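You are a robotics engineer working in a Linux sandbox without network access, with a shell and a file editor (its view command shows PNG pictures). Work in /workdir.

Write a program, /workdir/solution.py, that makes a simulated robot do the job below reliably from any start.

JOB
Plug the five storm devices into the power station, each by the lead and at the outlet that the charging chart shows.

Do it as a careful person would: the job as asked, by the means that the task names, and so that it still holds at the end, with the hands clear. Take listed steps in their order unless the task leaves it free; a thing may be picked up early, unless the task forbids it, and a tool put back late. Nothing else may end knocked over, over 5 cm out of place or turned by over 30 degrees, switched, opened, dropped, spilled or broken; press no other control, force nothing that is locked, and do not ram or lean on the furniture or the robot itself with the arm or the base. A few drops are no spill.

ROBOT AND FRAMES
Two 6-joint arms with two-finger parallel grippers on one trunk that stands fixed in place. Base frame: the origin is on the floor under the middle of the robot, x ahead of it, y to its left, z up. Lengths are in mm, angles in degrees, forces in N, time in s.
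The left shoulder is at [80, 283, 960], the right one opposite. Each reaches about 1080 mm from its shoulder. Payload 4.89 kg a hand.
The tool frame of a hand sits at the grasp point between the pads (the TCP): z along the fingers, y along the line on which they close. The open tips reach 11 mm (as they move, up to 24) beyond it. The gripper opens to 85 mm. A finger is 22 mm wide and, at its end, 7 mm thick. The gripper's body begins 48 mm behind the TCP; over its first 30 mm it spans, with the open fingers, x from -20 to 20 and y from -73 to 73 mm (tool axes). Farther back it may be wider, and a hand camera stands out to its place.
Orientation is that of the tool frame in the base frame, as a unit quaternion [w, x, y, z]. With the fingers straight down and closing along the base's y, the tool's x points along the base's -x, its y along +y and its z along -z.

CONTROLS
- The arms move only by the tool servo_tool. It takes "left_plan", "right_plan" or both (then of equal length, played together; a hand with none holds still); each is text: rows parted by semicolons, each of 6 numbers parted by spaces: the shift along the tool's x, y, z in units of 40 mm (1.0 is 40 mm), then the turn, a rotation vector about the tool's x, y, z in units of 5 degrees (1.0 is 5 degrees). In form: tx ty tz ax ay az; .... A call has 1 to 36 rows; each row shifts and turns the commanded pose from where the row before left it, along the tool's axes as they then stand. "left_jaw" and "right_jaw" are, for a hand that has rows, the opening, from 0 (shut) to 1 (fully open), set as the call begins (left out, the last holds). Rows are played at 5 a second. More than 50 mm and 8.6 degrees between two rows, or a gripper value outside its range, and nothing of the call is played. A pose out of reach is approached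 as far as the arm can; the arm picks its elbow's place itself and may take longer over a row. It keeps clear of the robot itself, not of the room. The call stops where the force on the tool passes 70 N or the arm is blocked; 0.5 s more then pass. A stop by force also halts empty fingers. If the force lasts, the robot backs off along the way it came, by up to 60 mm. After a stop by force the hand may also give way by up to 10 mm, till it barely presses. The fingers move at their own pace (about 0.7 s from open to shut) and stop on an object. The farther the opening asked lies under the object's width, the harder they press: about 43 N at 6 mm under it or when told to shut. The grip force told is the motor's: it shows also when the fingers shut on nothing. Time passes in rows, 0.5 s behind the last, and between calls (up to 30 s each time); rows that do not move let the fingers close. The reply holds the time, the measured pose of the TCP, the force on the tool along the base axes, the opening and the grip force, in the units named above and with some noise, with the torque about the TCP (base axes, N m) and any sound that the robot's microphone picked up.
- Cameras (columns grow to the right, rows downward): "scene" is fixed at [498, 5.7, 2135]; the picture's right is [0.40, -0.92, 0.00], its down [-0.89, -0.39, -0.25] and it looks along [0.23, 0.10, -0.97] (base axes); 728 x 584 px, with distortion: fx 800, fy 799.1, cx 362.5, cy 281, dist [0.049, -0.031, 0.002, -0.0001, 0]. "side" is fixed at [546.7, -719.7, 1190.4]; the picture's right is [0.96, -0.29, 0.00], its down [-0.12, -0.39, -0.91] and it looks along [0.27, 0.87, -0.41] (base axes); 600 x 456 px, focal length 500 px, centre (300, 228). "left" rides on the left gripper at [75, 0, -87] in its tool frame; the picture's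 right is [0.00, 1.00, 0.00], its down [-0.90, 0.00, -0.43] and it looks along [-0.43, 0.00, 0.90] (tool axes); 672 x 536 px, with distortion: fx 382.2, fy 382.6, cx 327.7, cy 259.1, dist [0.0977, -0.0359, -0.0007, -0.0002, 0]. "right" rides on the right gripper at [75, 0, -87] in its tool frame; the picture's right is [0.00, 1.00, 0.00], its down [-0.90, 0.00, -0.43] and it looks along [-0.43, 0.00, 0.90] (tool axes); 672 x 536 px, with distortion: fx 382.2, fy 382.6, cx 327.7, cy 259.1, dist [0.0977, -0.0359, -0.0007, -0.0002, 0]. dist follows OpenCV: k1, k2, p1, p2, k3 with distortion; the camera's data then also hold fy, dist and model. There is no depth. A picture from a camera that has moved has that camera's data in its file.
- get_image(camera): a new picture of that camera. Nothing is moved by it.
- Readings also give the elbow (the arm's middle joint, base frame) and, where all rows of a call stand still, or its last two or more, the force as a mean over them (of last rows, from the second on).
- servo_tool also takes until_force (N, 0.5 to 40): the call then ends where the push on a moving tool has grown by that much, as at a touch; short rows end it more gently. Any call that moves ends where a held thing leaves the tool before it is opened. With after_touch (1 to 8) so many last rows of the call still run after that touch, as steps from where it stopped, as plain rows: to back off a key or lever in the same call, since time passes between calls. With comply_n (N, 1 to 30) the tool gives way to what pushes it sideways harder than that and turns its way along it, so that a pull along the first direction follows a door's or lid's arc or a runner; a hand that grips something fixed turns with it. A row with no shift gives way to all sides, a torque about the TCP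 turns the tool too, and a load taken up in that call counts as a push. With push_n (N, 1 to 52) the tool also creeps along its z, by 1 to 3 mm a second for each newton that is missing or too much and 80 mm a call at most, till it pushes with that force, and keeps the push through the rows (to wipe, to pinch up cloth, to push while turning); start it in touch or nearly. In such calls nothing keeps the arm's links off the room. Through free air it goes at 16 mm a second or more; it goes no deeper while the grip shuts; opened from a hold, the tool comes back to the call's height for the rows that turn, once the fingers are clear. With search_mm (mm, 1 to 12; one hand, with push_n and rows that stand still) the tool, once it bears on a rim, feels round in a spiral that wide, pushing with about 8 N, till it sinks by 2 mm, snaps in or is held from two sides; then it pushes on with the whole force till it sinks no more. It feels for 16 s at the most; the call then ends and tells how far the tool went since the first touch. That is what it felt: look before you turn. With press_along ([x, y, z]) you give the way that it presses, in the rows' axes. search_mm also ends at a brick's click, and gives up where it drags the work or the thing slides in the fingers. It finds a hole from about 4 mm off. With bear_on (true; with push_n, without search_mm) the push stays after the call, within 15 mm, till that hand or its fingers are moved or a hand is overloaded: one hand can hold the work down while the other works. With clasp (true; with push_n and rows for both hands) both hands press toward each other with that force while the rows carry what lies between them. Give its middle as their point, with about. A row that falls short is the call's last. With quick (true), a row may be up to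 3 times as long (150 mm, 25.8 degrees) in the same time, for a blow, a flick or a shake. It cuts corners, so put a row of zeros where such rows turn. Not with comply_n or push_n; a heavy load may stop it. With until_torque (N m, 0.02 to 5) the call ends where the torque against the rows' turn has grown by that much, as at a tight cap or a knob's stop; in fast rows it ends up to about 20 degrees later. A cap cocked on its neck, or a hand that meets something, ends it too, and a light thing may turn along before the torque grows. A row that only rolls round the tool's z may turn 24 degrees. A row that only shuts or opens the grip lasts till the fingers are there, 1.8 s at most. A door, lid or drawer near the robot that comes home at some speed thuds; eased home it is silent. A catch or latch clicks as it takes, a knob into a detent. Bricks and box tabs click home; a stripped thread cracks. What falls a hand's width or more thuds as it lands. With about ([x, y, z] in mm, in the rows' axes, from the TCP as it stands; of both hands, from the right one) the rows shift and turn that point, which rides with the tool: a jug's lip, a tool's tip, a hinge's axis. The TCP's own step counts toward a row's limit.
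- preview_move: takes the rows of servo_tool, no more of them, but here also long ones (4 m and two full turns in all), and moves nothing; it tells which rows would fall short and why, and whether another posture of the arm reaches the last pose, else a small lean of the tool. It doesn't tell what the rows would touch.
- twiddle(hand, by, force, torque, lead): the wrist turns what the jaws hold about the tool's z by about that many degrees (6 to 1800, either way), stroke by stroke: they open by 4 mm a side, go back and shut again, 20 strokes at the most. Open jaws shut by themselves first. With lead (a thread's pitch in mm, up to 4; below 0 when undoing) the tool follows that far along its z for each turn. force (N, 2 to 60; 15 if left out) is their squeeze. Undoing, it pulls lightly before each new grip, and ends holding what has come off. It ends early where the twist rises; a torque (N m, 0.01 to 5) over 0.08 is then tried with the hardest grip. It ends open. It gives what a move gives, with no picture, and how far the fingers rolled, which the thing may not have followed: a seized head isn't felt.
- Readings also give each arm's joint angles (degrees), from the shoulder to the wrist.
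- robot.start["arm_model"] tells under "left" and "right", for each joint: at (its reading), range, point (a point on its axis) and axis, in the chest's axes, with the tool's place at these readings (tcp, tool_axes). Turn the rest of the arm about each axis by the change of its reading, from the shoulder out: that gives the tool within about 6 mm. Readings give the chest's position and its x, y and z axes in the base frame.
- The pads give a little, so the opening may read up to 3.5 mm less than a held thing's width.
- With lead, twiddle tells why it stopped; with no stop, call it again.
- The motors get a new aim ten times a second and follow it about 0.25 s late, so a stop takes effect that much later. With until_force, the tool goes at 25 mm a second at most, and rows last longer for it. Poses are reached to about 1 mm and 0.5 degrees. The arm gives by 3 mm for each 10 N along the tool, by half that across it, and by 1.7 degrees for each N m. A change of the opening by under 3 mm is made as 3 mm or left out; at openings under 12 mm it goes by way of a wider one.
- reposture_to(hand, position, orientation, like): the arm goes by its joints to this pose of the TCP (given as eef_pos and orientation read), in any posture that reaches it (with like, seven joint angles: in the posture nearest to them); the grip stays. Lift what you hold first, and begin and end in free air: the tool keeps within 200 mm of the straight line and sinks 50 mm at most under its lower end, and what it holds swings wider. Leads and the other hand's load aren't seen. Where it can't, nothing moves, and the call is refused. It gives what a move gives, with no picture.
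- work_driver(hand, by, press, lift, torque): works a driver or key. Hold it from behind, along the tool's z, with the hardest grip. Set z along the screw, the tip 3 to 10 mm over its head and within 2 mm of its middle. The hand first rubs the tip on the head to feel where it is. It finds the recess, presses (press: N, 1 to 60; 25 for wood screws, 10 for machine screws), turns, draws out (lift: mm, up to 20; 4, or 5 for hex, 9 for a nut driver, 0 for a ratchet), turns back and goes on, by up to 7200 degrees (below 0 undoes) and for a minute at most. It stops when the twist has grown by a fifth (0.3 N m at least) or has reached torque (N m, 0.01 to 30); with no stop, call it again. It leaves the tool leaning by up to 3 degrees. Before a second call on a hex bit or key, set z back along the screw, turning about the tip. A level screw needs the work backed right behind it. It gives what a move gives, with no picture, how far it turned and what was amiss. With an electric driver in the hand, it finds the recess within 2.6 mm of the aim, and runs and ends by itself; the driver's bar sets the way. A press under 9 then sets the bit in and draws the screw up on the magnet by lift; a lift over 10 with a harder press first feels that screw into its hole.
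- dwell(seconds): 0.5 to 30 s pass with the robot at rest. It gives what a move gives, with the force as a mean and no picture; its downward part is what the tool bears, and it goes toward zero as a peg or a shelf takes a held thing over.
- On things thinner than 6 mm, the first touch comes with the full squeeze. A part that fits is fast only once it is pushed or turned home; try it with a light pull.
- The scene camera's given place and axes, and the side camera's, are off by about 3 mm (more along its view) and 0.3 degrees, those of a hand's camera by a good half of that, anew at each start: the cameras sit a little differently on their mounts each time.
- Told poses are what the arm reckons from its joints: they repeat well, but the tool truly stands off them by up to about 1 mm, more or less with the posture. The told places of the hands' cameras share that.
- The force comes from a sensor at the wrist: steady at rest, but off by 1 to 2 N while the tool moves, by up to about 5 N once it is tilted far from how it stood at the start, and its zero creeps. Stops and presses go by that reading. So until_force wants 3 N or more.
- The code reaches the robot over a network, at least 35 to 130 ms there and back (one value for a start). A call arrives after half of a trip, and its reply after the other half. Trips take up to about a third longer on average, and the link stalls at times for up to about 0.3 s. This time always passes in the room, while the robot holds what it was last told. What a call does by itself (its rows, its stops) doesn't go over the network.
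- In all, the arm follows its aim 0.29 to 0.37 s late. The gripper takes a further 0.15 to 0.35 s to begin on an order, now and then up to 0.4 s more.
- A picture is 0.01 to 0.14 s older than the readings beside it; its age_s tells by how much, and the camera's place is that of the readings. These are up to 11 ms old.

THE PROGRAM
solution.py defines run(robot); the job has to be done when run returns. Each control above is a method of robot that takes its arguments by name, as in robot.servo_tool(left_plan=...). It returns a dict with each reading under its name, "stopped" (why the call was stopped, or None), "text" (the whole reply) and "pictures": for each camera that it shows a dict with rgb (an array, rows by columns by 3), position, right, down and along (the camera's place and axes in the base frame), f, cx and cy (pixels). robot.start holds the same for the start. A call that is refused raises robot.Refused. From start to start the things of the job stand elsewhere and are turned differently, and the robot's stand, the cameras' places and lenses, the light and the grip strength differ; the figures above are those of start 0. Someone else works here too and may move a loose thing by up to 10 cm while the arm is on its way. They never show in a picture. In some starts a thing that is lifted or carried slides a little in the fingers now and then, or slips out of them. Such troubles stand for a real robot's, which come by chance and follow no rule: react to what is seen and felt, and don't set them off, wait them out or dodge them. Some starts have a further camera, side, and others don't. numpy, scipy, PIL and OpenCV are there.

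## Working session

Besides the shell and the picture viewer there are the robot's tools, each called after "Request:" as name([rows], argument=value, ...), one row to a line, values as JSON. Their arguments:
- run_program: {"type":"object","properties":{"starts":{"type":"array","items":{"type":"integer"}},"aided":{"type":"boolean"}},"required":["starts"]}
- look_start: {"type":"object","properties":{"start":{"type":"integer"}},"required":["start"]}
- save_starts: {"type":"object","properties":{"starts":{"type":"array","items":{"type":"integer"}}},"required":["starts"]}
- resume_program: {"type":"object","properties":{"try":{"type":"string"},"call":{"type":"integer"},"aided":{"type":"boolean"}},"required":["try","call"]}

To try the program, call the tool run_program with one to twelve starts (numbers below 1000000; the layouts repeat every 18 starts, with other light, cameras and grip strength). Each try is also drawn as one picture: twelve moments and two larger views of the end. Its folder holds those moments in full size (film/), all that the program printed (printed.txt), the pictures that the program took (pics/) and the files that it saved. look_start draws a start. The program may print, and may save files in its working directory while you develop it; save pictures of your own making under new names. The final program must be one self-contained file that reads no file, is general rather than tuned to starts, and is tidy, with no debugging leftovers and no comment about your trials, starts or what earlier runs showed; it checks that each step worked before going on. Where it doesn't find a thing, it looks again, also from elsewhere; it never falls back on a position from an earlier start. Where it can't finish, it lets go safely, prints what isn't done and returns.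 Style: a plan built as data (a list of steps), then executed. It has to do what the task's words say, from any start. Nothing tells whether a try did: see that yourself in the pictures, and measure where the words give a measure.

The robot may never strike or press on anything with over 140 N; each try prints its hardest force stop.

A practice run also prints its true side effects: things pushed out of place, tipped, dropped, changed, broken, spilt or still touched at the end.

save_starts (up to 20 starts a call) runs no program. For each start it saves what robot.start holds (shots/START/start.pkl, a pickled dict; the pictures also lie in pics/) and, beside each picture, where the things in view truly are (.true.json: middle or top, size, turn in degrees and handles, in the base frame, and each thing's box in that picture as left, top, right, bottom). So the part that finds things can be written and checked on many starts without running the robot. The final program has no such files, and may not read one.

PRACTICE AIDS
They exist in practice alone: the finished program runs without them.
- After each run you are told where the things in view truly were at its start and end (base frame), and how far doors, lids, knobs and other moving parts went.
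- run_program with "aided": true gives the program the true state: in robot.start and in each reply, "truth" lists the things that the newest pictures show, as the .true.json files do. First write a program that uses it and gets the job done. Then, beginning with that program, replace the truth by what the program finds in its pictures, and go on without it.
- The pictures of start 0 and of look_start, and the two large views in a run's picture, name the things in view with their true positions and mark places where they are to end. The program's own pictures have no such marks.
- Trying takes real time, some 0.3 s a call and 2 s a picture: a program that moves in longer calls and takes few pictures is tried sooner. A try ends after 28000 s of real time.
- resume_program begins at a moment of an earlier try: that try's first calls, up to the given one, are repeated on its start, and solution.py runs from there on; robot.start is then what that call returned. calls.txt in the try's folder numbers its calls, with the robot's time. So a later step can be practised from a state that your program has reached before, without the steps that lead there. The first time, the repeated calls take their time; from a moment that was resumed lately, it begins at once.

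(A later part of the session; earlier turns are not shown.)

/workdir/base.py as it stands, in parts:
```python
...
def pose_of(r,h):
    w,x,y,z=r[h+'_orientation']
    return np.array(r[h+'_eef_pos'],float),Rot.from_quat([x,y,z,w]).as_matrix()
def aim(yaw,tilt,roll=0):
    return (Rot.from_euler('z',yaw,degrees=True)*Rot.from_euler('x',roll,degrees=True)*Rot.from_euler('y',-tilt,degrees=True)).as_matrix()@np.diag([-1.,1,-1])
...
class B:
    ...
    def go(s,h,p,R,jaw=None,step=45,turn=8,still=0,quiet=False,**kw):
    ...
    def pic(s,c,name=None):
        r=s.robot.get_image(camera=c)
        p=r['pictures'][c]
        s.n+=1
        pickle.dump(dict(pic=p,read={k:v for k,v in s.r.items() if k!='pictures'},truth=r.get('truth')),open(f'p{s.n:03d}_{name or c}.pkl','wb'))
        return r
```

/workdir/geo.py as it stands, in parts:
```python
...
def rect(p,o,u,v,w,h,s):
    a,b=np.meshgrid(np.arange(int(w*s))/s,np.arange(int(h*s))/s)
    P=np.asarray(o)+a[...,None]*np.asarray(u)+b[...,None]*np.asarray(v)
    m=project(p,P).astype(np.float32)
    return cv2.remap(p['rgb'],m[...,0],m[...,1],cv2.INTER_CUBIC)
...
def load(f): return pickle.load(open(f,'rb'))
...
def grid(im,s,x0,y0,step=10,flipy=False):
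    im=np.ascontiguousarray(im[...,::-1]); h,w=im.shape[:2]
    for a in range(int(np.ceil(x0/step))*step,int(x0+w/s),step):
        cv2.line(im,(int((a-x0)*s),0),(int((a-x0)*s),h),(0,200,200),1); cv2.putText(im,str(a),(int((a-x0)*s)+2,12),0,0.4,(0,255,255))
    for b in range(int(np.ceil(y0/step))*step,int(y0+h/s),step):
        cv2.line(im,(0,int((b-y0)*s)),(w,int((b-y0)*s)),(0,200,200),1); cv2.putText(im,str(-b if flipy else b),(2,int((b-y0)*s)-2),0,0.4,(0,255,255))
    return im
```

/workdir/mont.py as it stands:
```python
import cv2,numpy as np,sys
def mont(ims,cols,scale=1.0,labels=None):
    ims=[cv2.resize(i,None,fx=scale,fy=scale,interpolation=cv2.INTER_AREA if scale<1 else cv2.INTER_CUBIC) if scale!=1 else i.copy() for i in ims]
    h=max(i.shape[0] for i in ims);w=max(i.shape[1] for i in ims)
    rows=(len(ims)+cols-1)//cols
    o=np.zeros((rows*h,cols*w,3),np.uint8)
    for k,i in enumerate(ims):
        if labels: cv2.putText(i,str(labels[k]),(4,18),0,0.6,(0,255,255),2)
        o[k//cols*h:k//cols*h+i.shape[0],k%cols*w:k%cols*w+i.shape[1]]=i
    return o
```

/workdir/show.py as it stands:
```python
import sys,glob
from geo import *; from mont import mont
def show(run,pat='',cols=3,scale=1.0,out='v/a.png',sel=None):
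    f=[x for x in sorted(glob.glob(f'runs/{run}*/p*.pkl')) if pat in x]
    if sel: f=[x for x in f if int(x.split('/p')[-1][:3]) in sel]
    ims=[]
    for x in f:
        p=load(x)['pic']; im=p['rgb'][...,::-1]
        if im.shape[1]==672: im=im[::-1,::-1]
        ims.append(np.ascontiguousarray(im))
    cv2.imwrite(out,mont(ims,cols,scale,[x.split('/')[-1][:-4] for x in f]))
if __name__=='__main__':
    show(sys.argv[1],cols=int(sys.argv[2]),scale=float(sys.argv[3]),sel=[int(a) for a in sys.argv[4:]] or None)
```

```bash
cd /workdir; python -c "
import json,pickle,glob,numpy as np
from base import pose_of
for s in range(0,38):
    d=pickle.load(open(f'shots/{s}/start.pkl','rb'))
    T={}
    for f in glob.glob(f'shots/{s}/pics/*.true.json'):
        for t in json.load(open(f))['things']:
            T[t['name']]=t
    p=d['pictures']['left']; q,Q=pose_of(d,'left')
    print(s,list(d['pictures'])[3:],d['left_eef_pos'],T['blue wide plug']['centre'],[(k,t['centre'],t['yaw']) for k,t in T.items() if 'lead' not in k and 'plug' not in k],p['f'],p['cx'],np.round(Q.T@(p['position']-q),1),[ (k[:8],t['tilt']) for k,t in T.items() if 'plug' in k and t['tilt']!=90])
"; python -c "
from mont import *
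L=list(range(6,38))
ims=[cv2.imread(f'shots/{s}/pics/000_{c}.png')[::-1,::-1].copy() for s in L for c in (('right','left')[s%2],)]
cv2.imwrite(f'v/a.png',mont(ims,6,0.49,L))"
```

```text
0 ['side'] [669.3, 371.4, 1023.7] [825.0, 355.0, 745.0] [('weather radio', [878.0, 286.0, 810.0], -94.0)] 382.2 327.7 [ 75.2   0.3 -85.9] []
1 ['side'] [626.4, 183.2, 1100.0] [802.0, 241.0, 745.0] [('weather radio', [895.0, 195.0, 810.0], -90.0)] 382.2 327.7 [ 75.    0.2 -86.2] []
2 ['side'] [534.7, 168.8, 1043.6] [813.0, 212.0, 745.0] [('weather radio', [876.0, 173.0, 810.0], -97.0)] 382.2 327.7 [ 74.9   0.1 -86.3] [('blue nar', 88)]
3 ['side'] [530.1, 181.8, 1081.4] [833.0, 270.0, 745.0] [] 382.2 327.7 [ 75.2  -0.2 -86.4] []
4 ['side'] [606.9, 271.9, 1110.0] [814.0, 214.0, 745.0] [('searchlight', [900.0, -292.0, 794.0], -92.0)] 382.2 327.7 [ 74.9   0.  -86. ] [('green wi', 91)]
5 ['side'] [542.9, 253.1, 1086.2] [828.0, 135.0, 745.0] [('searchlight', [909.0, -291.0, 794.0], -90.0)] 382.2 327.7 [ 75.1   0.  -86.1] []
6 ['side'] [470.3, 305.0, 1106.6] [823.0, 215.0, 745.0] [] 382.2 327.7 [ 75.2   0.1 -86.1] [('red wide', 93)]
7 ['side'] [527.6, 189.5, 1049.0] [812.0, 148.0, 745.0] [('searchlight', [877.0, -288.0, 794.0], -89.0)] 382.2 327.7 [ 74.9  -0.  -86.2] []
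8 ['side'] [522.6, 203.7, 1031.7] [817.0, 135.0, 745.0] [('battery fan', [865.0, 323.0, 821.0], -90.0)] 382.2 327.7 [ 75.1   0.3 -86.3] []
9 ['side'] [594.0, 237.9, 1090.0] [834.0, 209.0, 746.0] [('weather radio', [878.0, 182.0, 810.0], -90.0)] 382.2 327.7 [ 75.    0.4 -86.1] [('red wide', 88), ('blue wid', 89)]
10 ['side'] [597.0, 260.3, 1021.2] [809.0, 168.0, 745.0] [('weather radio', [881.0, 192.0, 810.0], -87.0)] 382.2 327.7 [ 75.4   0.4 -85.7] [('blue nar', 87)]
11 ['side'] [566.0, 251.6, 1048.5] [696.0, 240.0, 746.0] [('battery fan', [871.0, 333.0, 821.0], -89.0)] 382.2 327.7 [ 74.9  -0.2 -86.3] [('red wide', 89), ('blue wid', 88)]
12 ['side'] [528.2, 187.9, 1097.4] [819.0, 205.0, 745.0] [] 382.2 327.7 [ 74.9   0.5 -86. ] []
13 ['side'] [613.0, 219.6, 1019.6] [815.0, 181.0, 745.0] [('battery fan', [882.0, 335.0, 821.0], -72.0)] 382.2 327.7 [ 75.    0.3 -86.4] []
14 ['side'] [531.9, 177.1, 1088.4] [819.0, 243.0, 745.0] [('walkie-talkie', [896.0, -366.0, 823.0], -95.0)] 382.2 327.7 [ 75.1   0.4 -86.3] [('red wide', 88)]
15 ['side'] [487.7, 346.8, 1039.8] [872.0, 330.0, 745.0] [] 382.2 327.7 [ 75.3   0.  -85.8] []
16 ['side'] [669.6, 218.7, 1024.4] [820.0, 223.0, 745.0] [('weather radio', [895.0, 195.0, 810.0], -90.0)] 382.2 327.7 [ 75.4   0.3 -86.1] [('green wi', 89)]
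17 ['side'] [533.8, 170.7, 1034.4] [815.0, 165.0, 745.0] [('walkie-talkie', [887.0, -368.0, 823.0], -101.0)] 382.2 327.7 [ 75.    0.1 -86.1] []
18 ['side'] [635.7, 383.7, 1107.2] [825.0, 355.0, 745.0] [('walkie-talkie', [897.0, -277.0, 823.0], -99.0)] 382.2 327.7 [ 75.2   0.4 -85.9] []
19 ['side'] [574.3, 235.2, 1019.7] [802.0, 241.0, 745.0] [('weather radio', [895.0, 195.0, 810.0], -90.0)] 382.2 327.7 [ 75.4  -0.1 -86.4] []
20 ['side'] [594.6, 190.4, 1025.6] [813.0, 212.0, 745.0] [('weather radio', [876.0, 173.0, 810.0], -97.0)] 382.2 327.7 [ 74.9   0.3 -86.1] [('blue nar', 88)]
21 ['side'] [623.3, 293.6, 1055.5] [833.0, 270.0, 745.0] [('battery fan', [906.0, 337.0, 821.0], -89.0)] 382.2 327.7 [ 75.3  -0.2 -86.3] []
22 ['side'] [581.8, 202.7, 1046.9] [814.0, 214.0, 745.0] [('weather radio', [879.0, 201.0, 810.0], -92.0)] 382.2 327.7 [ 75.2   0.4 -86.3] [('green wi', 91)]
23 ['side'] [504.6, 242.4, 1094.9] [828.0, 135.0, 745.0] [('walkie-talkie', [896.0, -389.0, 823.0], -93.0)] 382.2 327.7 [ 74.9  -0.1 -86.3] []
24 ['side'] [596.7, 387.3, 1019.2] [823.0, 215.0, 745.0] [('walkie-talkie', [899.0, -272.0, 823.0], -95.0)] 382.2 327.7 [ 75.1   0.2 -86. ] [('red wide', 93)]
25 ['side'] [568.3, 241.3, 1027.8] [812.0, 148.0, 745.0] [('searchlight', [877.0, -288.0, 794.0], -89.0)] 382.2 327.7 [ 74.8  -0.1 -85.9] []
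26 ['side'] [612.0, 296.7, 1097.7] [817.0, 135.0, 745.0] [('battery fan', [865.0, 323.0, 821.0], -90.0)] 382.2 327.7 [ 75.1   0.  -86.4] []
27 ['side'] [541.6, 144.8, 1064.5] [834.0, 209.0, 746.0] [('searchlight', [899.0, -286.0, 794.0], -80.0)] 382.2 327.7 [ 74.9   0.1 -86.1] [('red wide', 88), ('blue wid', 89)]
28 ['side'] [539.8, 152.6, 1100.6] [809.0, 168.0, 745.0] [('walkie-talkie', [901.0, -373.0, 823.0], -99.0)] 382.2 327.7 [ 74.9   0.4 -86.3] [('blue nar', 87)]
29 ['side'] [533.5, 172.9, 1040.9] [696.0, 240.0, 746.0] [('power bank', [895.0, -202.0, 758.0], -95.0)] 382.2 327.7 [ 75.1  -0.1 -86.4] [('red wide', 89), ('blue wid', 88)]
30 ['side'] [605.6, 180.1, 1050.1] [819.0, 205.0, 745.0] [('weather radio', [873.0, 199.0, 810.0], -87.0)] 382.2 327.7 [ 74.9  -0.1 -85.9] []
31 ['side'] [510.0, 232.8, 1022.4] [815.0, 180.0, 745.0] [('walkie-talkie', [904.0, -378.0, 823.0], -104.0)] 382.2 327.7 [ 75.1   0.3 -86.5] []
32 ['side'] [528.6, 185.0, 1023.7] [819.0, 243.0, 745.0] [('walkie-talkie', [896.0, -366.0, 823.0], -95.0)] 382.2 327.7 [ 74.6   0.  -86.6] [('red wide', 88)]
33 ['side'] [564.1, 390.9, 1074.9] [872.0, 330.0, 745.0] [('searchlight', [934.0, -138.0, 794.0], -85.0)] 382.2 327.7 [ 74.6  -0.1 -86.1] []
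34 ['side'] [541.3, 145.6, 1083.0] [820.0, 223.0, 745.0] [] 382.2 327.7 [ 74.7   0.  -86.6] [('green wi', 89)]
35 ['side'] [532.4, 175.0, 1092.9] [815.0, 165.0, 745.0] [('walkie-talkie', [887.0, -368.0, 823.0], -101.0)] 382.2 327.7 [ 74.5  -0.4 -86.1] []
36 ['side'] [638.2, 404.9, 1069.8] [825.0, 355.0, 745.0] [('battery fan', [912.0, 430.0, 821.0], -96.0)] 382.2 327.7 [ 75.1   0.2 -85.9] []
37 ['side'] [625.0, 233.3, 1078.3] [802.0, 241.0, 745.0] [('weather radio', [895.0, 195.0, 810.0], -90.0)] 382.2 327.7 [ 74.8   0.4 -86.4] []
```

View /workdir/v/a.png

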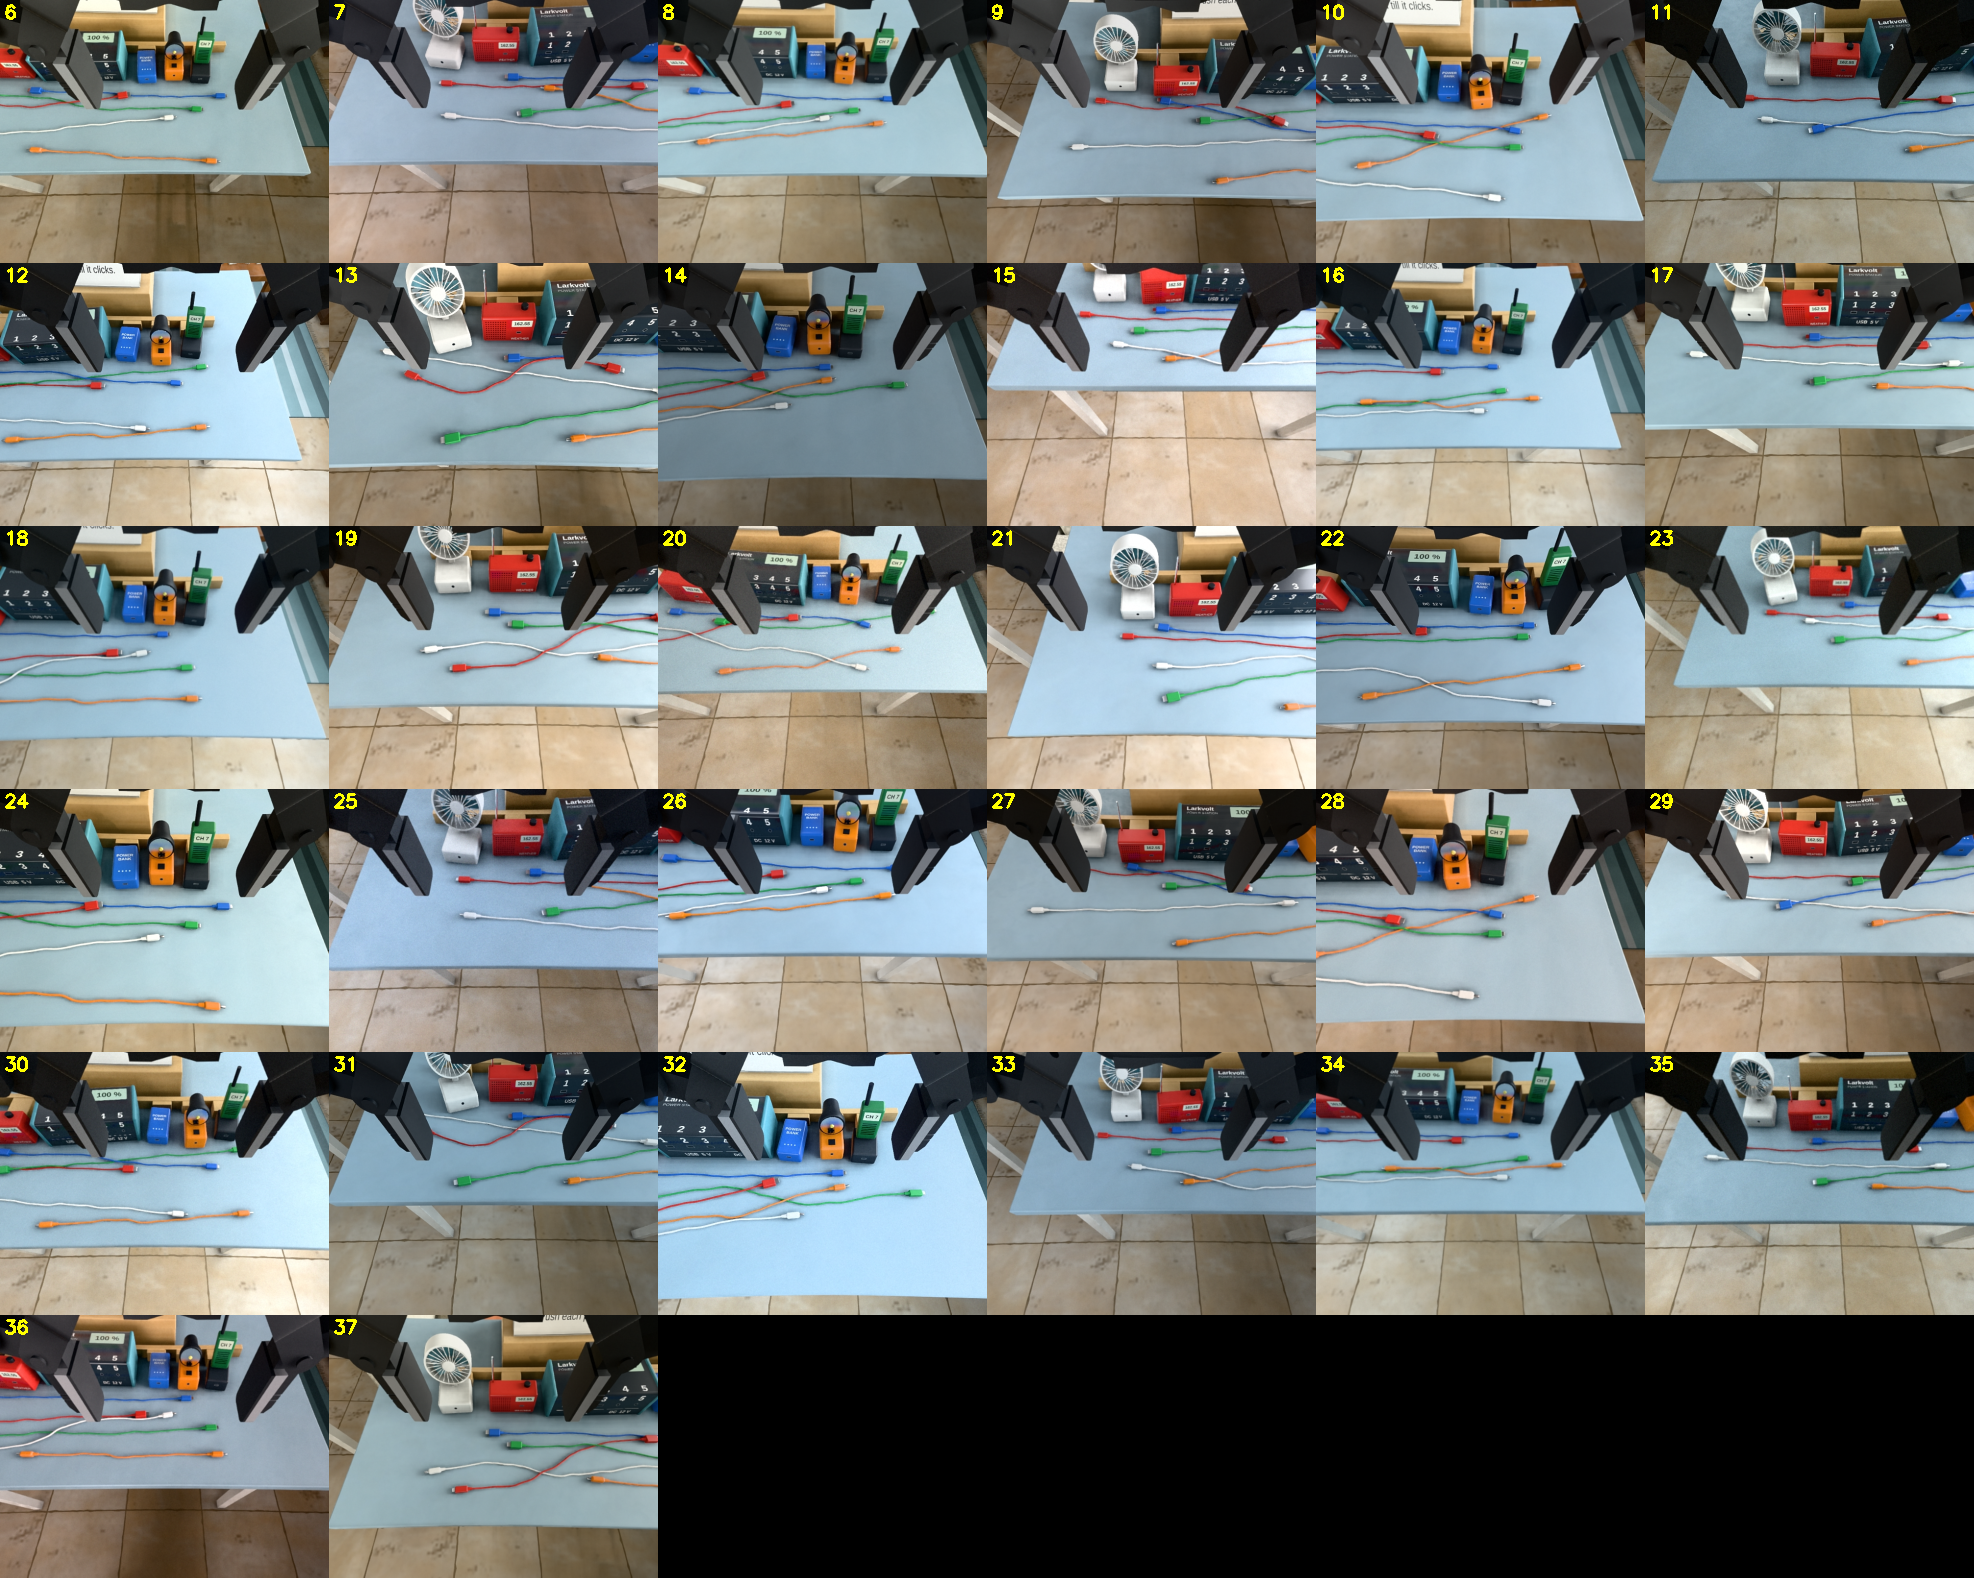

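```bash
cd /workdir; cat base.py > solution.py; cat >> solution.py <<'E'
DEP={'battery fan':80,'weather radio':50,'power station':121,'power bank':105,'searchlight':100,'walkie-talkie':80}
def devs(r): return {t['name']:t for t in r['truth'] if t['name'] in DEP}
def run(robot):
    b=B(robot)
    if robot.start['left_eef_pos'][0]<531:
        b.go('left',[650,330,950],aim(90,0),jaw=0.33,quiet=True)
        b.go('left',[650,150,900],aim(0,0),jaw=0.33,quiet=True)
        b.go('right',[650,-200,1000],aim(90,65),jaw=1,quiet=True); b.pic('right','gripx')
        b.go('left',[650,150,900],aim(90,0),jaw=0.33,quiet=True); b.pic('right','gripy')
        b.go('left',[650,150,900],aim(90,0),jaw=0.0,quiet=True); b.pic('right','gripy')
    D={}
    b.go('left',[650,250,1000],aim(0,22),jaw=1,quiet=True); D.update(devs(b.pic('left','survey')))
    b.go('right',[650,-250,1000],aim(0,22),jaw=1,quiet=True); D.update(devs(b.pic('right','survey')))
    for h,y in (('left',340),('left',200),('left',30),('right',-200),('right',-300),('right',-390)):
        b.go(h,[740,y,860],aim(0,20),jaw=1,quiet=True); D.update(devs(b.pic(h,'near')))
        if y==30: b.go('left',[650,250,1000],aim(0,22),quiet=True)
    print(D)
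    for name,h in (('walkie-talkie','right'),('searchlight','right'),('power bank','right'),('power station','left'),('weather radio','left'),('battery fan','left')):
        t=D[name]; a=np.radians(t['yaw']+90); f=np.array(t['centre'][:2])-DEP[name]/2*np.array([np.cos(a),np.sin(a)])
        R=aim(0,15); 
        def tcp(x,z=758): return np.array([x,f[1],z])-R@[-11,0,23]
        if name=='power station': b.go('right',[650,-250,1000],aim(0,22),quiet=True)
        b.go(h,tcp(780,800),R,jaw=0.33,quiet=True); b.go(h,tcp(f[0]-12),R,quiet=True)
        b.go(h,tcp(900),R,step=5,until_force=30 if name=='power station' else 12)
        q,Q=pose_of(b.r,h); print('   tip at',q+Q@[-11,0,23])
        b.go(h,tcp(780,790),R,jaw=0.33,quiet=True); b.go(h,tcp(780,790),R,jaw=1,quiet=True)
        t2=devs(b.pic(h,'after')).get(name); print(name,t['centre'],t['yaw'],'->',t2 and (t2['centre'],t2['yaw']))
E
```

```text
(no output)
```

Request:
run_program(starts=[3,13,14,2], aided=true)

```text
start 3: the program ran to its end; ended at 82 s after 62 calls; force stops 0; side effects: none; picture: runs/012_start3/film.png
truly, at the start (base frame, mm): red lead middle [792.0, 118.0, 742.0]; red wide plug middle [772.0, -122.0, 745.0], turned 178.0 degrees; red narrow plug middle [807.0, 358.0, 745.0], turned -1.0 degrees; blue lead middle [809.0, 0.0, 742.0]; blue wide plug middle [833.0, 270.0, 745.0], turned -10.0 degrees; blue narrow plug middle [801.0, -270.0, 745.0], turned 180.0 degrees; green lead middle [717.0, -41.0, 743.0]; green wide plug middle [652.0, 253.0, 745.0], turned 12.0 degrees; green narrow plug middle [782.0, -334.0, 745.0], turned -168.0 degrees; white lead middle [727.0, -21.0, 742.0]; white round plug middle [723.0, -311.0, 746.0], turned -158.0 degrees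; white round plug middle [725.0, 276.0, 746.0], turned -2.0 degrees; orange lead middle [650.0, -207.0, 742.0]; orange round plug middle [635.0, 15.0, 746.0], turned 4.0 degrees; orange round plug middle [666.0, -428.0, 746.0], turned -176.0 degrees
truly, at the end (base frame, mm): red lead middle [792.0, 118.0, 742.0]; red wide plug middle [772.0, -122.0, 745.0], turned 178.0 degrees; red narrow plug middle [807.0, 358.0, 745.0], turned -1.0 degrees; blue lead middle [809.0, 0.0, 742.0]; blue wide plug middle [833.0, 270.0, 745.0], turned -10.0 degrees; blue narrow plug middle [801.0, -270.0, 745.0], turned 180.0 degrees; green lead middle [717.0, -41.0, 743.0]; green wide plug middle [652.0, 253.0, 745.0], turned 12.0 degrees; green narrow plug middle [782.0, -334.0, 745.0], turned -168.0 degrees; white lead middle [727.0, -21.0, 742.0]; white round plug middle [723.0, -311.0, 746.0], turned -158.0 degrees; white round plug middle [725.0, 276.0, 746.0], turned -2.0 degrees; orange lead middle [650.0, -207.0, 742.0]; orange round plug middle [635.0, 15.0, 746.0], turned 4.0 degrees; orange round plug middle [666.0, -428.0, 746.0], turned -176.0 degrees; battery fan middle [916.0, 337.0, 821.0], turned -90.0 degrees
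0, 165.0], 'yaw': -90.0, 'tilt': 0, 'foot_top_z': [740.0, 905.0]}}
go right [ 883.4 -380.   777.4] err [-29.    0.1   0.2] [-0.1  0.6 -0. ] t 37.3 F [-1.1, -0.9, -0.2] open 28.5 ["stopped in row 6 (right hand): the force on the tool changed by as much as was asked; the commanded pose now lies on the row's line, as far along as the tool got"] 1.7
   tip at [ 870.76191219 -379.9428953   758.04786484]
walkie-talkie [910.0, -380.0, 823.0] -90.0 -> ([911.0, -380.0, 823.0], -90.0)
go right [ 883.4 -296.5  777.4] err [-29.3  -0.7   0.1] [ 0.  -0.2 -0.2] t 45.2 F [-0.9, -0.6, 0.6] open 28.2 ["stopped in row 6 (right hand): the force on the tool changed by as much as was asked; the commanded pose now lies on the row's line, as far along as the tool got"] 2.1
   tip at [ 870.73670362 -297.25577539  758.18117546]
searchlight [912.0, -300.0, 794.0] -94.0 -> ([921.0, -298.0, 794.0], -90.0)
go right [ 883.4 -190.2  777.4] err [-29.1   0.8  -0.4] [-0.  -0.2  0.1] t 53.2 F [-1.8, -0.7, -0.5] open 27.5 ["stopped in row 6 (right hand): the force on the tool changed by as much as was asked; the commanded pose now lies on the row's line, as far along as the tool got"] 1.9
   tip at [ 870.93678657 -189.37211222  757.68118651]
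power bank [916.0, -192.0, 758.0] -92.0 -> ([923.0, -191.0, 758.0], -90.0)
go left [883.4 -20.  777.4] err [-29.3  -0.5  -1.1] [0.1 0.5 0. ] t 63.3 F [-4.0, 0.5, 1.9] open 28.5 ["stopped in row 6 (left hand): the force on the tool changed by as much as was asked; the commanded pose now lies on the row's line, as far along as the tool got"] 2.3
   tip at [870.50067864 -20.45713747 756.78037134]
power station [929.0, -20.0, 782.0] -90.0 -> ([930.0, -20.0, 782.0], -90.0)
go left [883.4 195.  777.4] err [-29.6   0.8  -0.1] [-0.1  0.2  0.2] t 71.2 F [-0.7, 0.9, -0.9] open 28.2 ["stopped in row 5 (left hand): the force on the tool changed by as much as was asked; the commanded pose now lies on the row's line, as far along as the tool got"] 1.8
   tip at [870.31651328 195.81271297 757.87824345]
weather radio [895.0, 195.0, 810.0] -90.0 -> ([896.0, 195.0, 810.0], -90.0)
go left [883.4 336.3 777.4] err [-29.8   0.1   0.3] [ 0.1 -0.1  0.1] t 78.7 F [-1.7, 0.9, -0.6] open 27.5 ["stopped in row 6 (left hand): the force on the tool changed by as much as was asked; the commanded pose now lies on the row's line, as far along as the tool got"] 2.0
   tip at [870.19838838 336.47058536 758.34829411]
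battery fan [906.0, 337.0, 821.0] -89.0 -> ([916.0, 337.0, 821.0], -90.0)

start 13: the program ran to its end; ended at 66 s after 54 calls; force stops 0; side effects: none; picture: runs/012_start13/film.png
truly, at the start (base frame, mm): red lead middle [772.0, 187.0, 743.0]; red wide plug middle [785.0, -37.0, 745.0], turned 159.0 degrees; red narrow plug middle [766.0, 408.0, 745.0], turned -23.0 degrees; blue lead middle [824.0, -91.0, 742.0]; blue wide plug middle [815.0, 181.0, 745.0], turned 2.0 degrees; blue narrow plug middle [834.0, -361.0, 745.0], turned -178.0 degrees; green lead middle [683.0, 9.0, 742.0]; green wide plug middle [625.0, 305.0, 745.0], turned 11.0 degrees; green narrow plug middle [743.0, -285.0, 745.0], turned -169.0 degrees; white lead middle [779.0, 173.0, 742.0]; white round plug middle [726.0, -124.0, 746.0], turned 170.0 degrees; white round plug middle [830.0, 471.0, 746.0], turned -10.0 degrees; orange lead middle [654.0, -153.0, 742.0]; orange round plug middle [626.0, 67.0, 746.0], turned 8.0 degrees; orange round plug middle [684.0, -373.0, 746.0], turned -172.0 degrees; battery fan middle [882.0, 335.0, 821.0], turned -72.0 degrees
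truly, at the end (base frame, mm): red lead middle [772.0, 187.0, 743.0]; red wide plug middle [785.0, -37.0, 745.0], turned 159.0 degrees; red narrow plug middle [766.0, 408.0, 745.0], turned -23.0 degrees; blue lead middle [824.0, -91.0, 742.0]; blue wide plug middle [815.0, 181.0, 745.0], turned 2.0 degrees; blue narrow plug middle [834.0, -361.0, 745.0], turned -178.0 degrees; green lead middle [683.0, 9.0, 742.0]; green wide plug middle [625.0, 305.0, 745.0], turned 11.0 degrees; green narrow plug middle [743.0, -285.0, 745.0], turned -169.0 degrees; white lead middle [779.0, 173.0, 742.0]; white round plug middle [726.0, -124.0, 746.0], turned 170.0 degrees; white round plug middle [830.0, 471.0, 746.0], turned -10.0 degrees; orange lead middle [654.0, -153.0, 742.0]; orange round plug middle [626.0, 67.0, 746.0], turned 8.0 degrees; orange round plug middle [684.0, -373.0, 746.0], turned -172.0 degrees; battery fan middle [909.0, 334.0, 821.0], turned -78.0 degrees
0, 80.0, 165.0], 'yaw': -104.0, 'tilt': 0, 'foot_top_z': [740.0, 905.0]}}
go right [ 883.4 -368.3  777.4] err [-36.4   0.1  -0.4] [-0.1  0.5 -0.4] t 20.6 F [0.0, 0.1, 0.4] open 28.1 ["stopped in row 5 (right hand): the force on the tool changed by as much as was asked; the commanded pose now lies on the row's line, as far along as the tool got"] 1.7
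   tip at [ 863.40029401 -368.32572629  757.48040602]
walkie-talkie [904.0, -378.0, 823.0] -104.0 -> ([906.0, -379.0, 823.0], -102.0)
go right [ 883.4 -290.   777.4] err [-29.    0.6   0.1] [ 0.1 -0.3  0.2] t 28.0 F [-1.0, -0.4, 1.4] open 28.3 ["stopped in row 5 (right hand): the force on the tool changed by as much as was asked; the commanded pose now lies on the row's line, as far along as the tool got"] 1.9
   tip at [ 871.07487685 -289.30147783  758.21428571]
searchlight [920.0, -290.0, 794.0] -90.0 -> ([921.0, -290.0, 794.0], -90.0)
go right [ 883.4 -181.   777.4] err [-34.1  -0.7   0.4] [ 0.1 -0.4  0.4] t 36.4 F [0.4, -0.4, 0.2] open 28.1 ["stopped in row 9 (right hand): the force on the tool changed by as much as was asked; the commanded pose now lies on the row's line, as far along as the tool got"] 2.5
   tip at [ 866.01288749 -181.57346995  758.54737987]
power bank [897.0, -181.0, 758.0] -90.0 -> ([922.0, -180.0, 758.0], -89.0)
go left [883.4 -13.  777.4] err [-41.3   0.3  -0.3] [0.1 0.7 0.5] t 47.0 F [0.0, 0.9, 0.6] open 28.3 ["stopped in row 7 (left hand): the force on the tool changed by as much as was asked; the commanded pose now lies on the row's line, as far along as the tool got"] 2.2
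   tip at [858.42245009 -12.54690087 757.5154606 ]
power station [913.0, -13.0, 782.0] -90.0 -> ([921.0, -14.0, 782.0], -89.0)
go left [883.4 195.  777.4] err [-28.9   0.4   0.2] [ 0.  -0.4 -0.1] t 54.9 F [-2.5, 1.3, 0.6] open 28.1 ["stopped in row 6 (left hand): the force on the tool changed by as much as was asked; the commanded pose now lies on the row's line, as far along as the tool got"] 1.7
   tip at [871.2132529  195.37203506 758.3473016 ]
weather radio [895.0, 195.0, 810.0] -90.0 -> ([896.0, 195.0, 810.0], -90.0)
go left [883.4 322.6 777.4] err [-39.5  -0.5  -0.6] [ 0.2 -0.4 -0.1] t 62.8 F [0.4, 0.8, 1.0] open 28.3 ["stopped in row 8 (left hand): the force on the tool changed by as much as was asked; the commanded pose now lies on the row's line, as far along as the tool got"] 2.7
   tip at [860.61332204 322.15730759 757.54742661]
battery fan [882.0, 335.0, 821.0] -72.0 -> ([909.0, 334.0, 821.0], -78.0)

start 14: the program crashed; ended at 22 s after 23 calls; force stops 0; side effects: none; picture: runs/012_start14/film.png
truly, at the start (base frame, mm): red lead middle [740.0, 91.0, 743.0]; red wide plug middle [801.0, -143.0, 746.0], turned -161.0 degrees; red narrow plug middle [692.0, 327.0, 745.0], turned 11.0 degrees; blue lead middle [823.0, -29.0, 742.0]; blue wide plug middle [819.0, 243.0, 745.0], turned 1.0 degrees; blue narrow plug middle [828.0, -299.0, 745.0], turned -179.0 degrees; green lead middle [771.0, -173.0, 742.0]; green wide plug middle [762.0, 122.0, 745.0], turned 12.0 degrees; green narrow plug middle [776.0, -470.0, 745.0], turned -178.0 degrees; white lead middle [692.0, 96.0, 742.0]; white round plug middle [724.0, -203.0, 746.0], turned -175.0 degrees; white round plug middle [672.0, 396.0, 746.0], turned 5.0 degrees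; orange lead middle [739.0, -90.0, 743.0]; orange round plug middle [699.0, 127.0, 746.0], turned 13.0 degrees; orange round plug middle [790.0, -304.0, 746.0], turned -171.0 degrees; walkie-talkie middle [896.0, -366.0, 823.0], turned -95.0 degrees
truly, at the end (base frame, mm): red lead middle [740.0, 91.0, 743.0]; red wide plug middle [801.0, -143.0, 746.0], turned -161.0 degrees; red narrow plug middle [692.0, 327.0, 745.0], turned 11.0 degrees; blue lead middle [823.0, -29.0, 742.0]; blue wide plug middle [819.0, 243.0, 745.0], turned 1.0 degrees; blue narrow plug middle [828.0, -299.0, 745.0], turned -179.0 degrees; green lead middle [771.0, -173.0, 742.0]; green wide plug middle [762.0, 122.0, 745.0], turned 12.0 degrees; green narrow plug middle [776.0, -470.0, 745.0], turned -178.0 degrees; white lead middle [692.0, 96.0, 742.0]; white round plug middle [724.0, -203.0, 746.0], turned -175.0 degrees; white round plug middle [672.0, 396.0, 746.0], turned 5.0 degrees; orange lead middle [739.0, -90.0, 743.0]; orange round plug middle [699.0, 127.0, 746.0], turned 13.0 degrees; orange round plug middle [790.0, -304.0, 746.0], turned -171.0 degrees; walkie-talkie middle [911.0, -364.0, 823.0], turned -90.0 degrees
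{'battery fan': {'name': 'battery fan', 'centre': [875.0, 352.0, 821.0], 'size': [106.0, 90.0, 161.0], 'yaw': -76.0, 'tilt': 0, 'foot_top_z': [740.0, 901.0]}, 'weather radio': {'name': 'weather radio', 'centre': [885.0, 190.0, 810.0], 'size': [120.0, 50.0, 140.0], 'yaw': -83.0, 'tilt': 0, 'foot_top_z': [740.0, 880.0]}, 'power station': {'name': 'power station', 'centre': [929.0, -20.0, 782.0], 'size': [246.0, 121.0, 84.0], 'yaw': -90.0, 'tilt': 0, 'foot_top_z': [740.0, 824.0]}, 'power bank': {'name': 'power bank', 'centre': [914.0, -192.0, 758.0], 'size': [56.0, 105.0, 36.0], 'yaw': -97.0, 'tilt': 0, 'foot_top_z': [740.0, 776.0]}, 'walkie-talkie': {'name': 'walkie-talkie', 'centre': [896.0, -366.0, 823.0], 'size': [58.0, 80.0, 165.0], 'yaw': -95.0, 'tilt': 0, 'foot_top_z': [740.0, 905.0]}}
go right [ 883.4 -362.5  777.4] err [-29.    0.9   0.9] [-0.   0.2  0.1] t 18.5 F [-3.2, 0.2, 1.4] open 28.1 ["stopped in row 8 (right hand): the force on the tool changed by as much as was asked; the commanded pose now lies on the row's line, as far along as the tool got"] 2.6
   tip at [ 870.91650934 -361.57226158  758.87825575]
walkie-talkie [896.0, -366.0, 823.0] -95.0 -> ([911.0, -364.0, 823.0], -90.0)
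Traceback (most recent call last):
  File "solution.py", line 61, in run
    t=D[name]; a=np.radians(t['yaw']+90); f=np.array(t['centre'][:2])-DEP[name]/2*np.array([np.cos(a),np.sin(a)])
      ~^^^^^^
KeyError: 'searchlight'

start 2: the program crashed; ended at 34 s after 29 calls; force stops 0; side effects: none; picture: runs/012_start2/film.png
truly, at the start (base frame, mm): red lead middle [752.0, 116.0, 742.0]; red wide plug middle [795.0, -119.0, 747.0], turned -175.0 degrees; red narrow plug middle [704.0, 351.0, 745.0], turned 10.0 degrees; blue lead middle [803.0, -60.0, 742.0]; blue wide plug middle [813.0, 212.0, 745.0], turned -2.0 degrees; blue narrow plug middle [772.0, -326.0, 746.0], turned 159.0 degrees; green lead middle [780.0, -218.0, 742.0]; green wide plug middle [780.0, 81.0, 748.0], turned -7.0 degrees; green narrow plug middle [815.0, -515.0, 745.0], turned -175.0 degrees; white lead middle [703.0, -13.0, 743.0]; white round plug middle [637.0, -305.0, 746.0], turned 166.0 degrees; white round plug middle [759.0, 279.0, 746.0], turned -1.0 degrees; orange lead middle [656.0, -182.0, 742.0]; orange round plug middle [628.0, 37.0, 746.0], turned 8.0 degrees; orange round plug middle [690.0, -399.0, 746.0], turned -179.0 degrees; weather radio middle [876.0, 173.0, 810.0], turned -97.0 degrees
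truly, at the end (base frame, mm): red lead middle [752.0, 116.0, 742.0]; red wide plug middle [795.0, -119.0, 747.0], turned -175.0 degrees; red narrow plug middle [704.0, 351.0, 745.0], turned 10.0 degrees; blue lead middle [803.0, -60.0, 742.0]; blue wide plug middle [813.0, 212.0, 745.0], turned -2.0 degrees; blue narrow plug middle [772.0, -326.0, 746.0], turned 159.0 degrees; green lead middle [780.0, -218.0, 742.0]; green wide plug middle [780.0, 81.0, 748.0], turned -7.0 degrees; green narrow plug middle [815.0, -515.0, 745.0], turned -175.0 degrees; white lead middle [703.0, -13.0, 743.0]; white round plug middle [637.0, -305.0, 746.0], turned 166.0 degrees; white round plug middle [759.0, 279.0, 746.0], turned -1.0 degrees; orange lead middle [656.0, -182.0, 742.0]; orange round plug middle [628.0, 37.0, 746.0], turned 8.0 degrees; orange round plug middle [690.0, -399.0, 746.0], turned -179.0 degrees; searchlight middle [921.0, -284.0, 794.0], turned -90.0 degrees
{'weather radio': {'name': 'weather radio', 'centre': [876.0, 173.0, 810.0], 'size': [120.0, 50.0, 140.0], 'yaw': -97.0, 'tilt': 0, 'foot_top_z': [740.0, 880.0]}, 'battery fan': {'name': 'battery fan', 'centre': [911.0, 332.0, 821.0], 'size': [106.0, 90.0, 161.0], 'yaw': -93.0, 'tilt': 0, 'foot_top_z': [740.0, 901.0]}, 'power station': {'name': 'power station', 'centre': [911.0, -32.0, 782.0], 'size': [246.0, 121.0, 84.0], 'yaw': -94.0, 'tilt': 0, 'foot_top_z': [740.0, 824.0]}, 'searchlight': {'name': 'searchlight', 'centre': [898.0, -289.0, 794.0], 'size': [58.0, 100.0, 107.0], 'yaw': -97.0, 'tilt': 0, 'foot_top_z': [740.0, 847.0]}, 'walkie-talkie': {'name': 'walkie-talkie', 'centre': [886.0, -400.0, 823.0], 'size': [58.0, 80.0, 165.0], 'yaw': -101.0, 'tilt': 0, 'foot_top_z': [740.0, 905.0]}}
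go right [ 883.4 -392.4  777.4] err [-38.7   0.4   1. ] [0.  0.1 0. ] t 21.5 F [0.2, 0.1, -0.9] open 28.9 ["stopped in row 8 (right hand): the force on the tool changed by as much as was asked; the commanded pose now lies on the row's line, as far along as the tool got"] 2.3
   tip at [ 861.25500498 -392.          759.01103896]
walkie-talkie [886.0, -400.0, 823.0] -101.0 -> ([907.0, -396.0, 823.0], -92.0)
go right [ 883.4 -282.9  777.4] err [-28.7  -0.2  -0.6] [-0.1  0.2 -0.1] t 30.2 F [-2.0, -0.4, -1.3] open 28.9 ["stopped in row 10 (right hand): the force on the tool changed by as much as was asked; the commanded pose now lies on the row's line, as far along as the tool got"] 2.6
   tip at [ 871.21645786 -283.17050215  757.37832013]
searchlight [898.0, -289.0, 794.0] -97.0 -> ([921.0, -284.0, 794.0], -90.0)
Traceback (most recent call last):
  File "solution.py", line 61, in run
    t=D[name]; a=np.radians(t['yaw']+90); f=np.array(t['centre'][:2])-DEP[name]/2*np.array([np.cos(a),np.sin(a)])
      ~^^^^^^
KeyError: 'power bank'
```

```bash
cd /workdir; ls -ld --time-style=full-iso runs/012*/printed.txt runs/012*/solution.py solution.py; python show.py 012_start3 4 0.75 1 2 3 4 5 6 7 8 9 10 11 17
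```

```text
-rw-r--r-- 1 agent agent 3387 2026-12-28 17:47:22.370352072 +0000 runs/012_start13/printed.txt
-rw-r--r-- 1 agent agent 4314 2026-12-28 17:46:09.920596922 +0000 runs/012_start13/solution.py
-rw-r--r-- 1 agent agent 1654 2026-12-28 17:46:36.549481159 +0000 runs/012_start14/printed.txt
-rw-r--r-- 1 agent agent 4314 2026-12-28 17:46:10.388736187 +0000 runs/012_start14/solution.py
-rw-r--r-- 1 agent agent 2067 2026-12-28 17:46:47.223841484 +0000 runs/012_start2/printed.txt
-rw-r--r-- 1 agent agent 4314 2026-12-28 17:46:09.610517810 +0000 runs/012_start2/solution.py
-rw-r--r-- 1 agent agent 3393 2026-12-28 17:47:38.110857481 +0000 runs/012_start3/printed.txt
-rw-r--r-- 1 agent agent 4314 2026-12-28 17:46:10.178975037 +0000 runs/012_start3/solution.py
-rw-r--r-- 1 agent agent 4314 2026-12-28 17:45:50.840253964 +0000 solution.py
```

View /workdir/v/a.png

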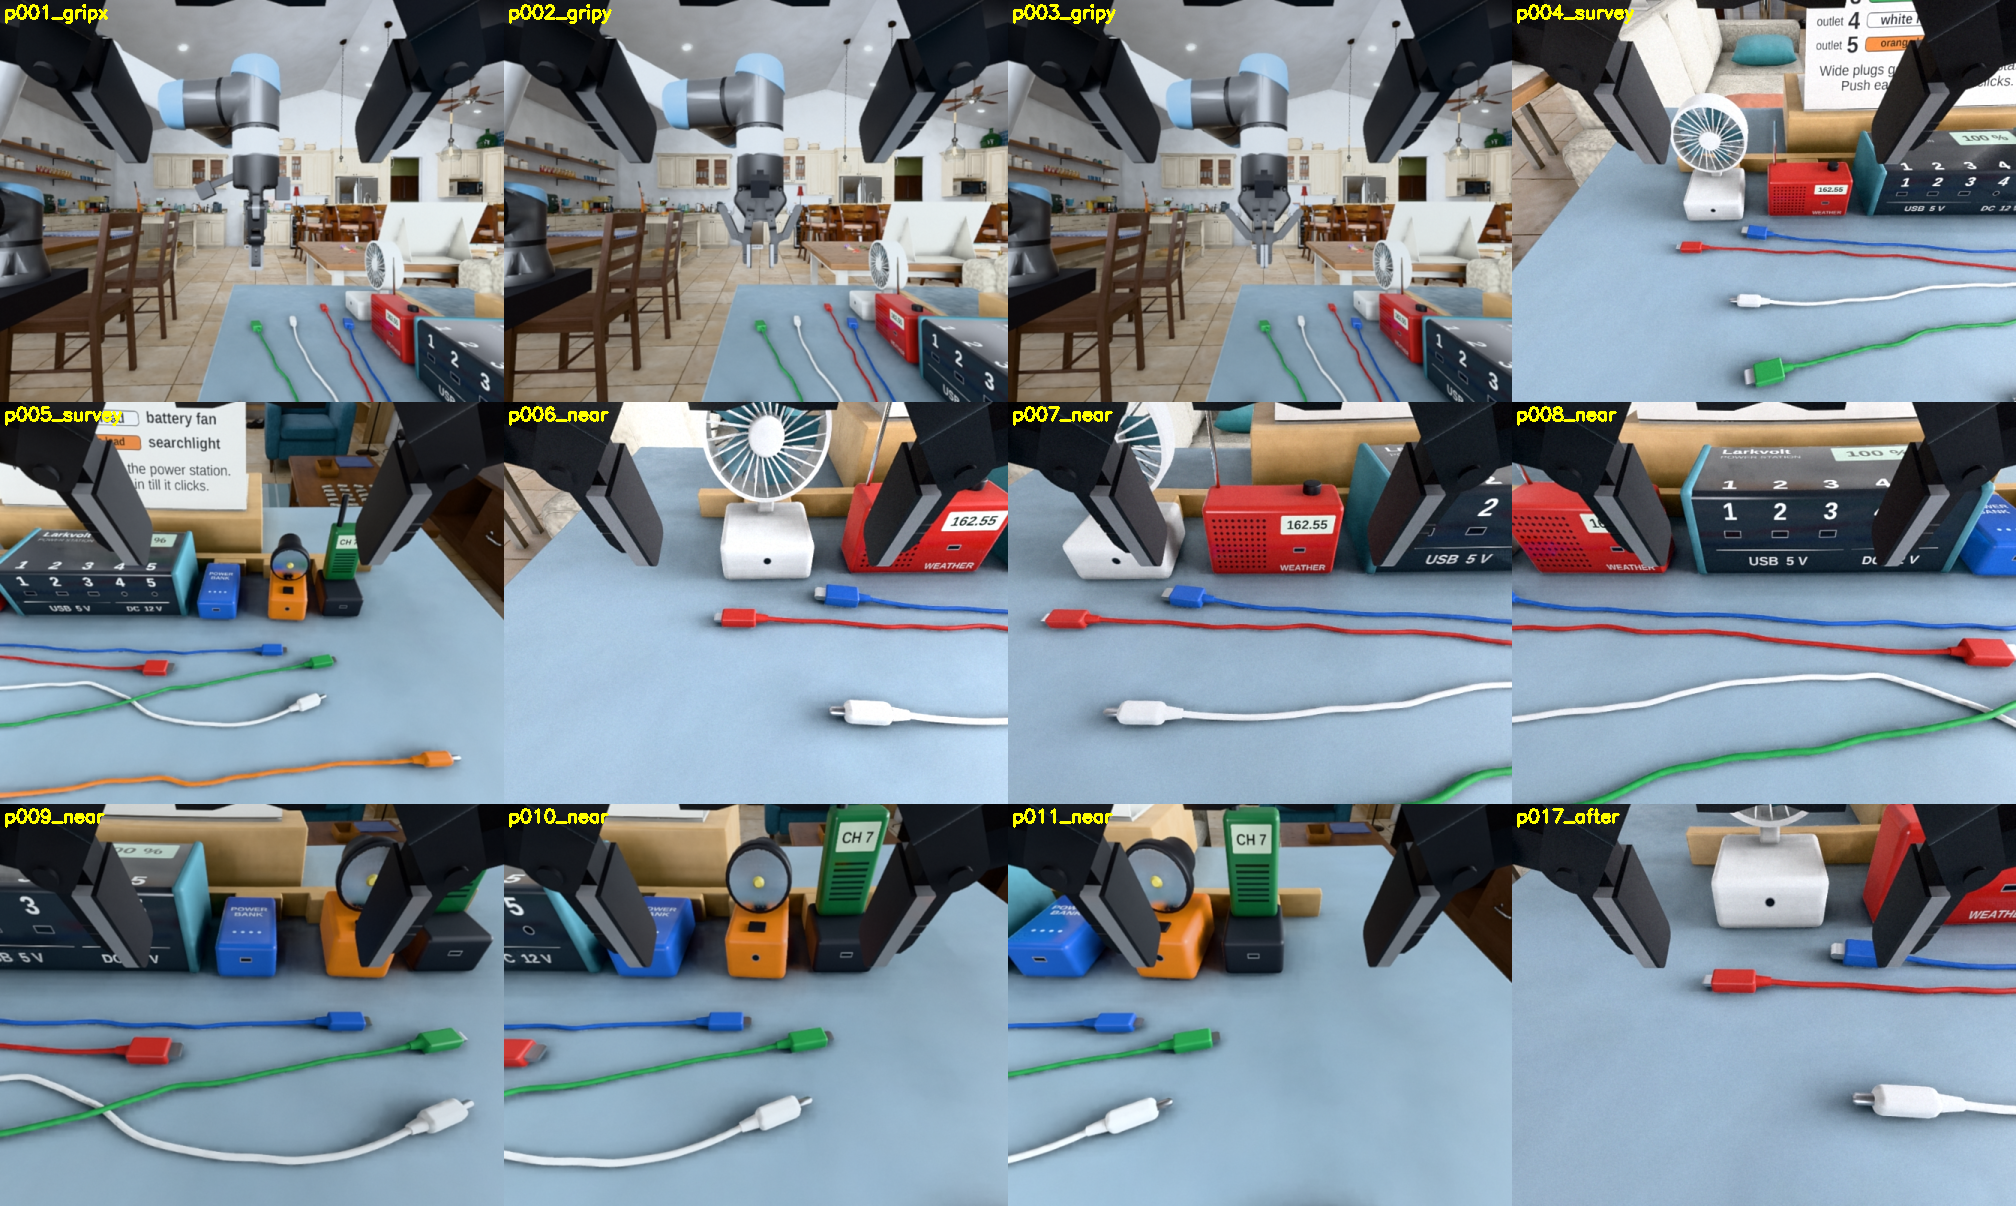

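```bash
cd /workdir; python -c "
from geo import *; from mont import mont
P={int(f.split('/p')[-1][:3]):load(f)['pic'] for f in glob.glob('runs/012_start3/*.pkl')}
ims=[]
for k in (1,2,3):
    ims.append(grid(rect(P[k],[650-110,150,900+200],[1,0,0],[0,0,-1],220,240,3),3,-110,-200,20,flipy=True))
ims.append(grid(rect(P[1],[820,337,740+200],[1,0,0],[0,0,-1],220,240,3),3,820,-200,20,flipy=True))
ims.append(grid(rect(P[17],[871,337+55,740+90],[0,-1,0],[0,0,-1],110,100,6),6,-55,-90,10,flipy=True))
ims.append(grid(rect(P[6],[915,337+70,740+170],[0,-1,0],[0,0,-1],140,170,4),4,-70,-170,10,flipy=True))
cv2.imwrite('v/a.png',mont(ims,3))
"
```

```text
(no output)
```

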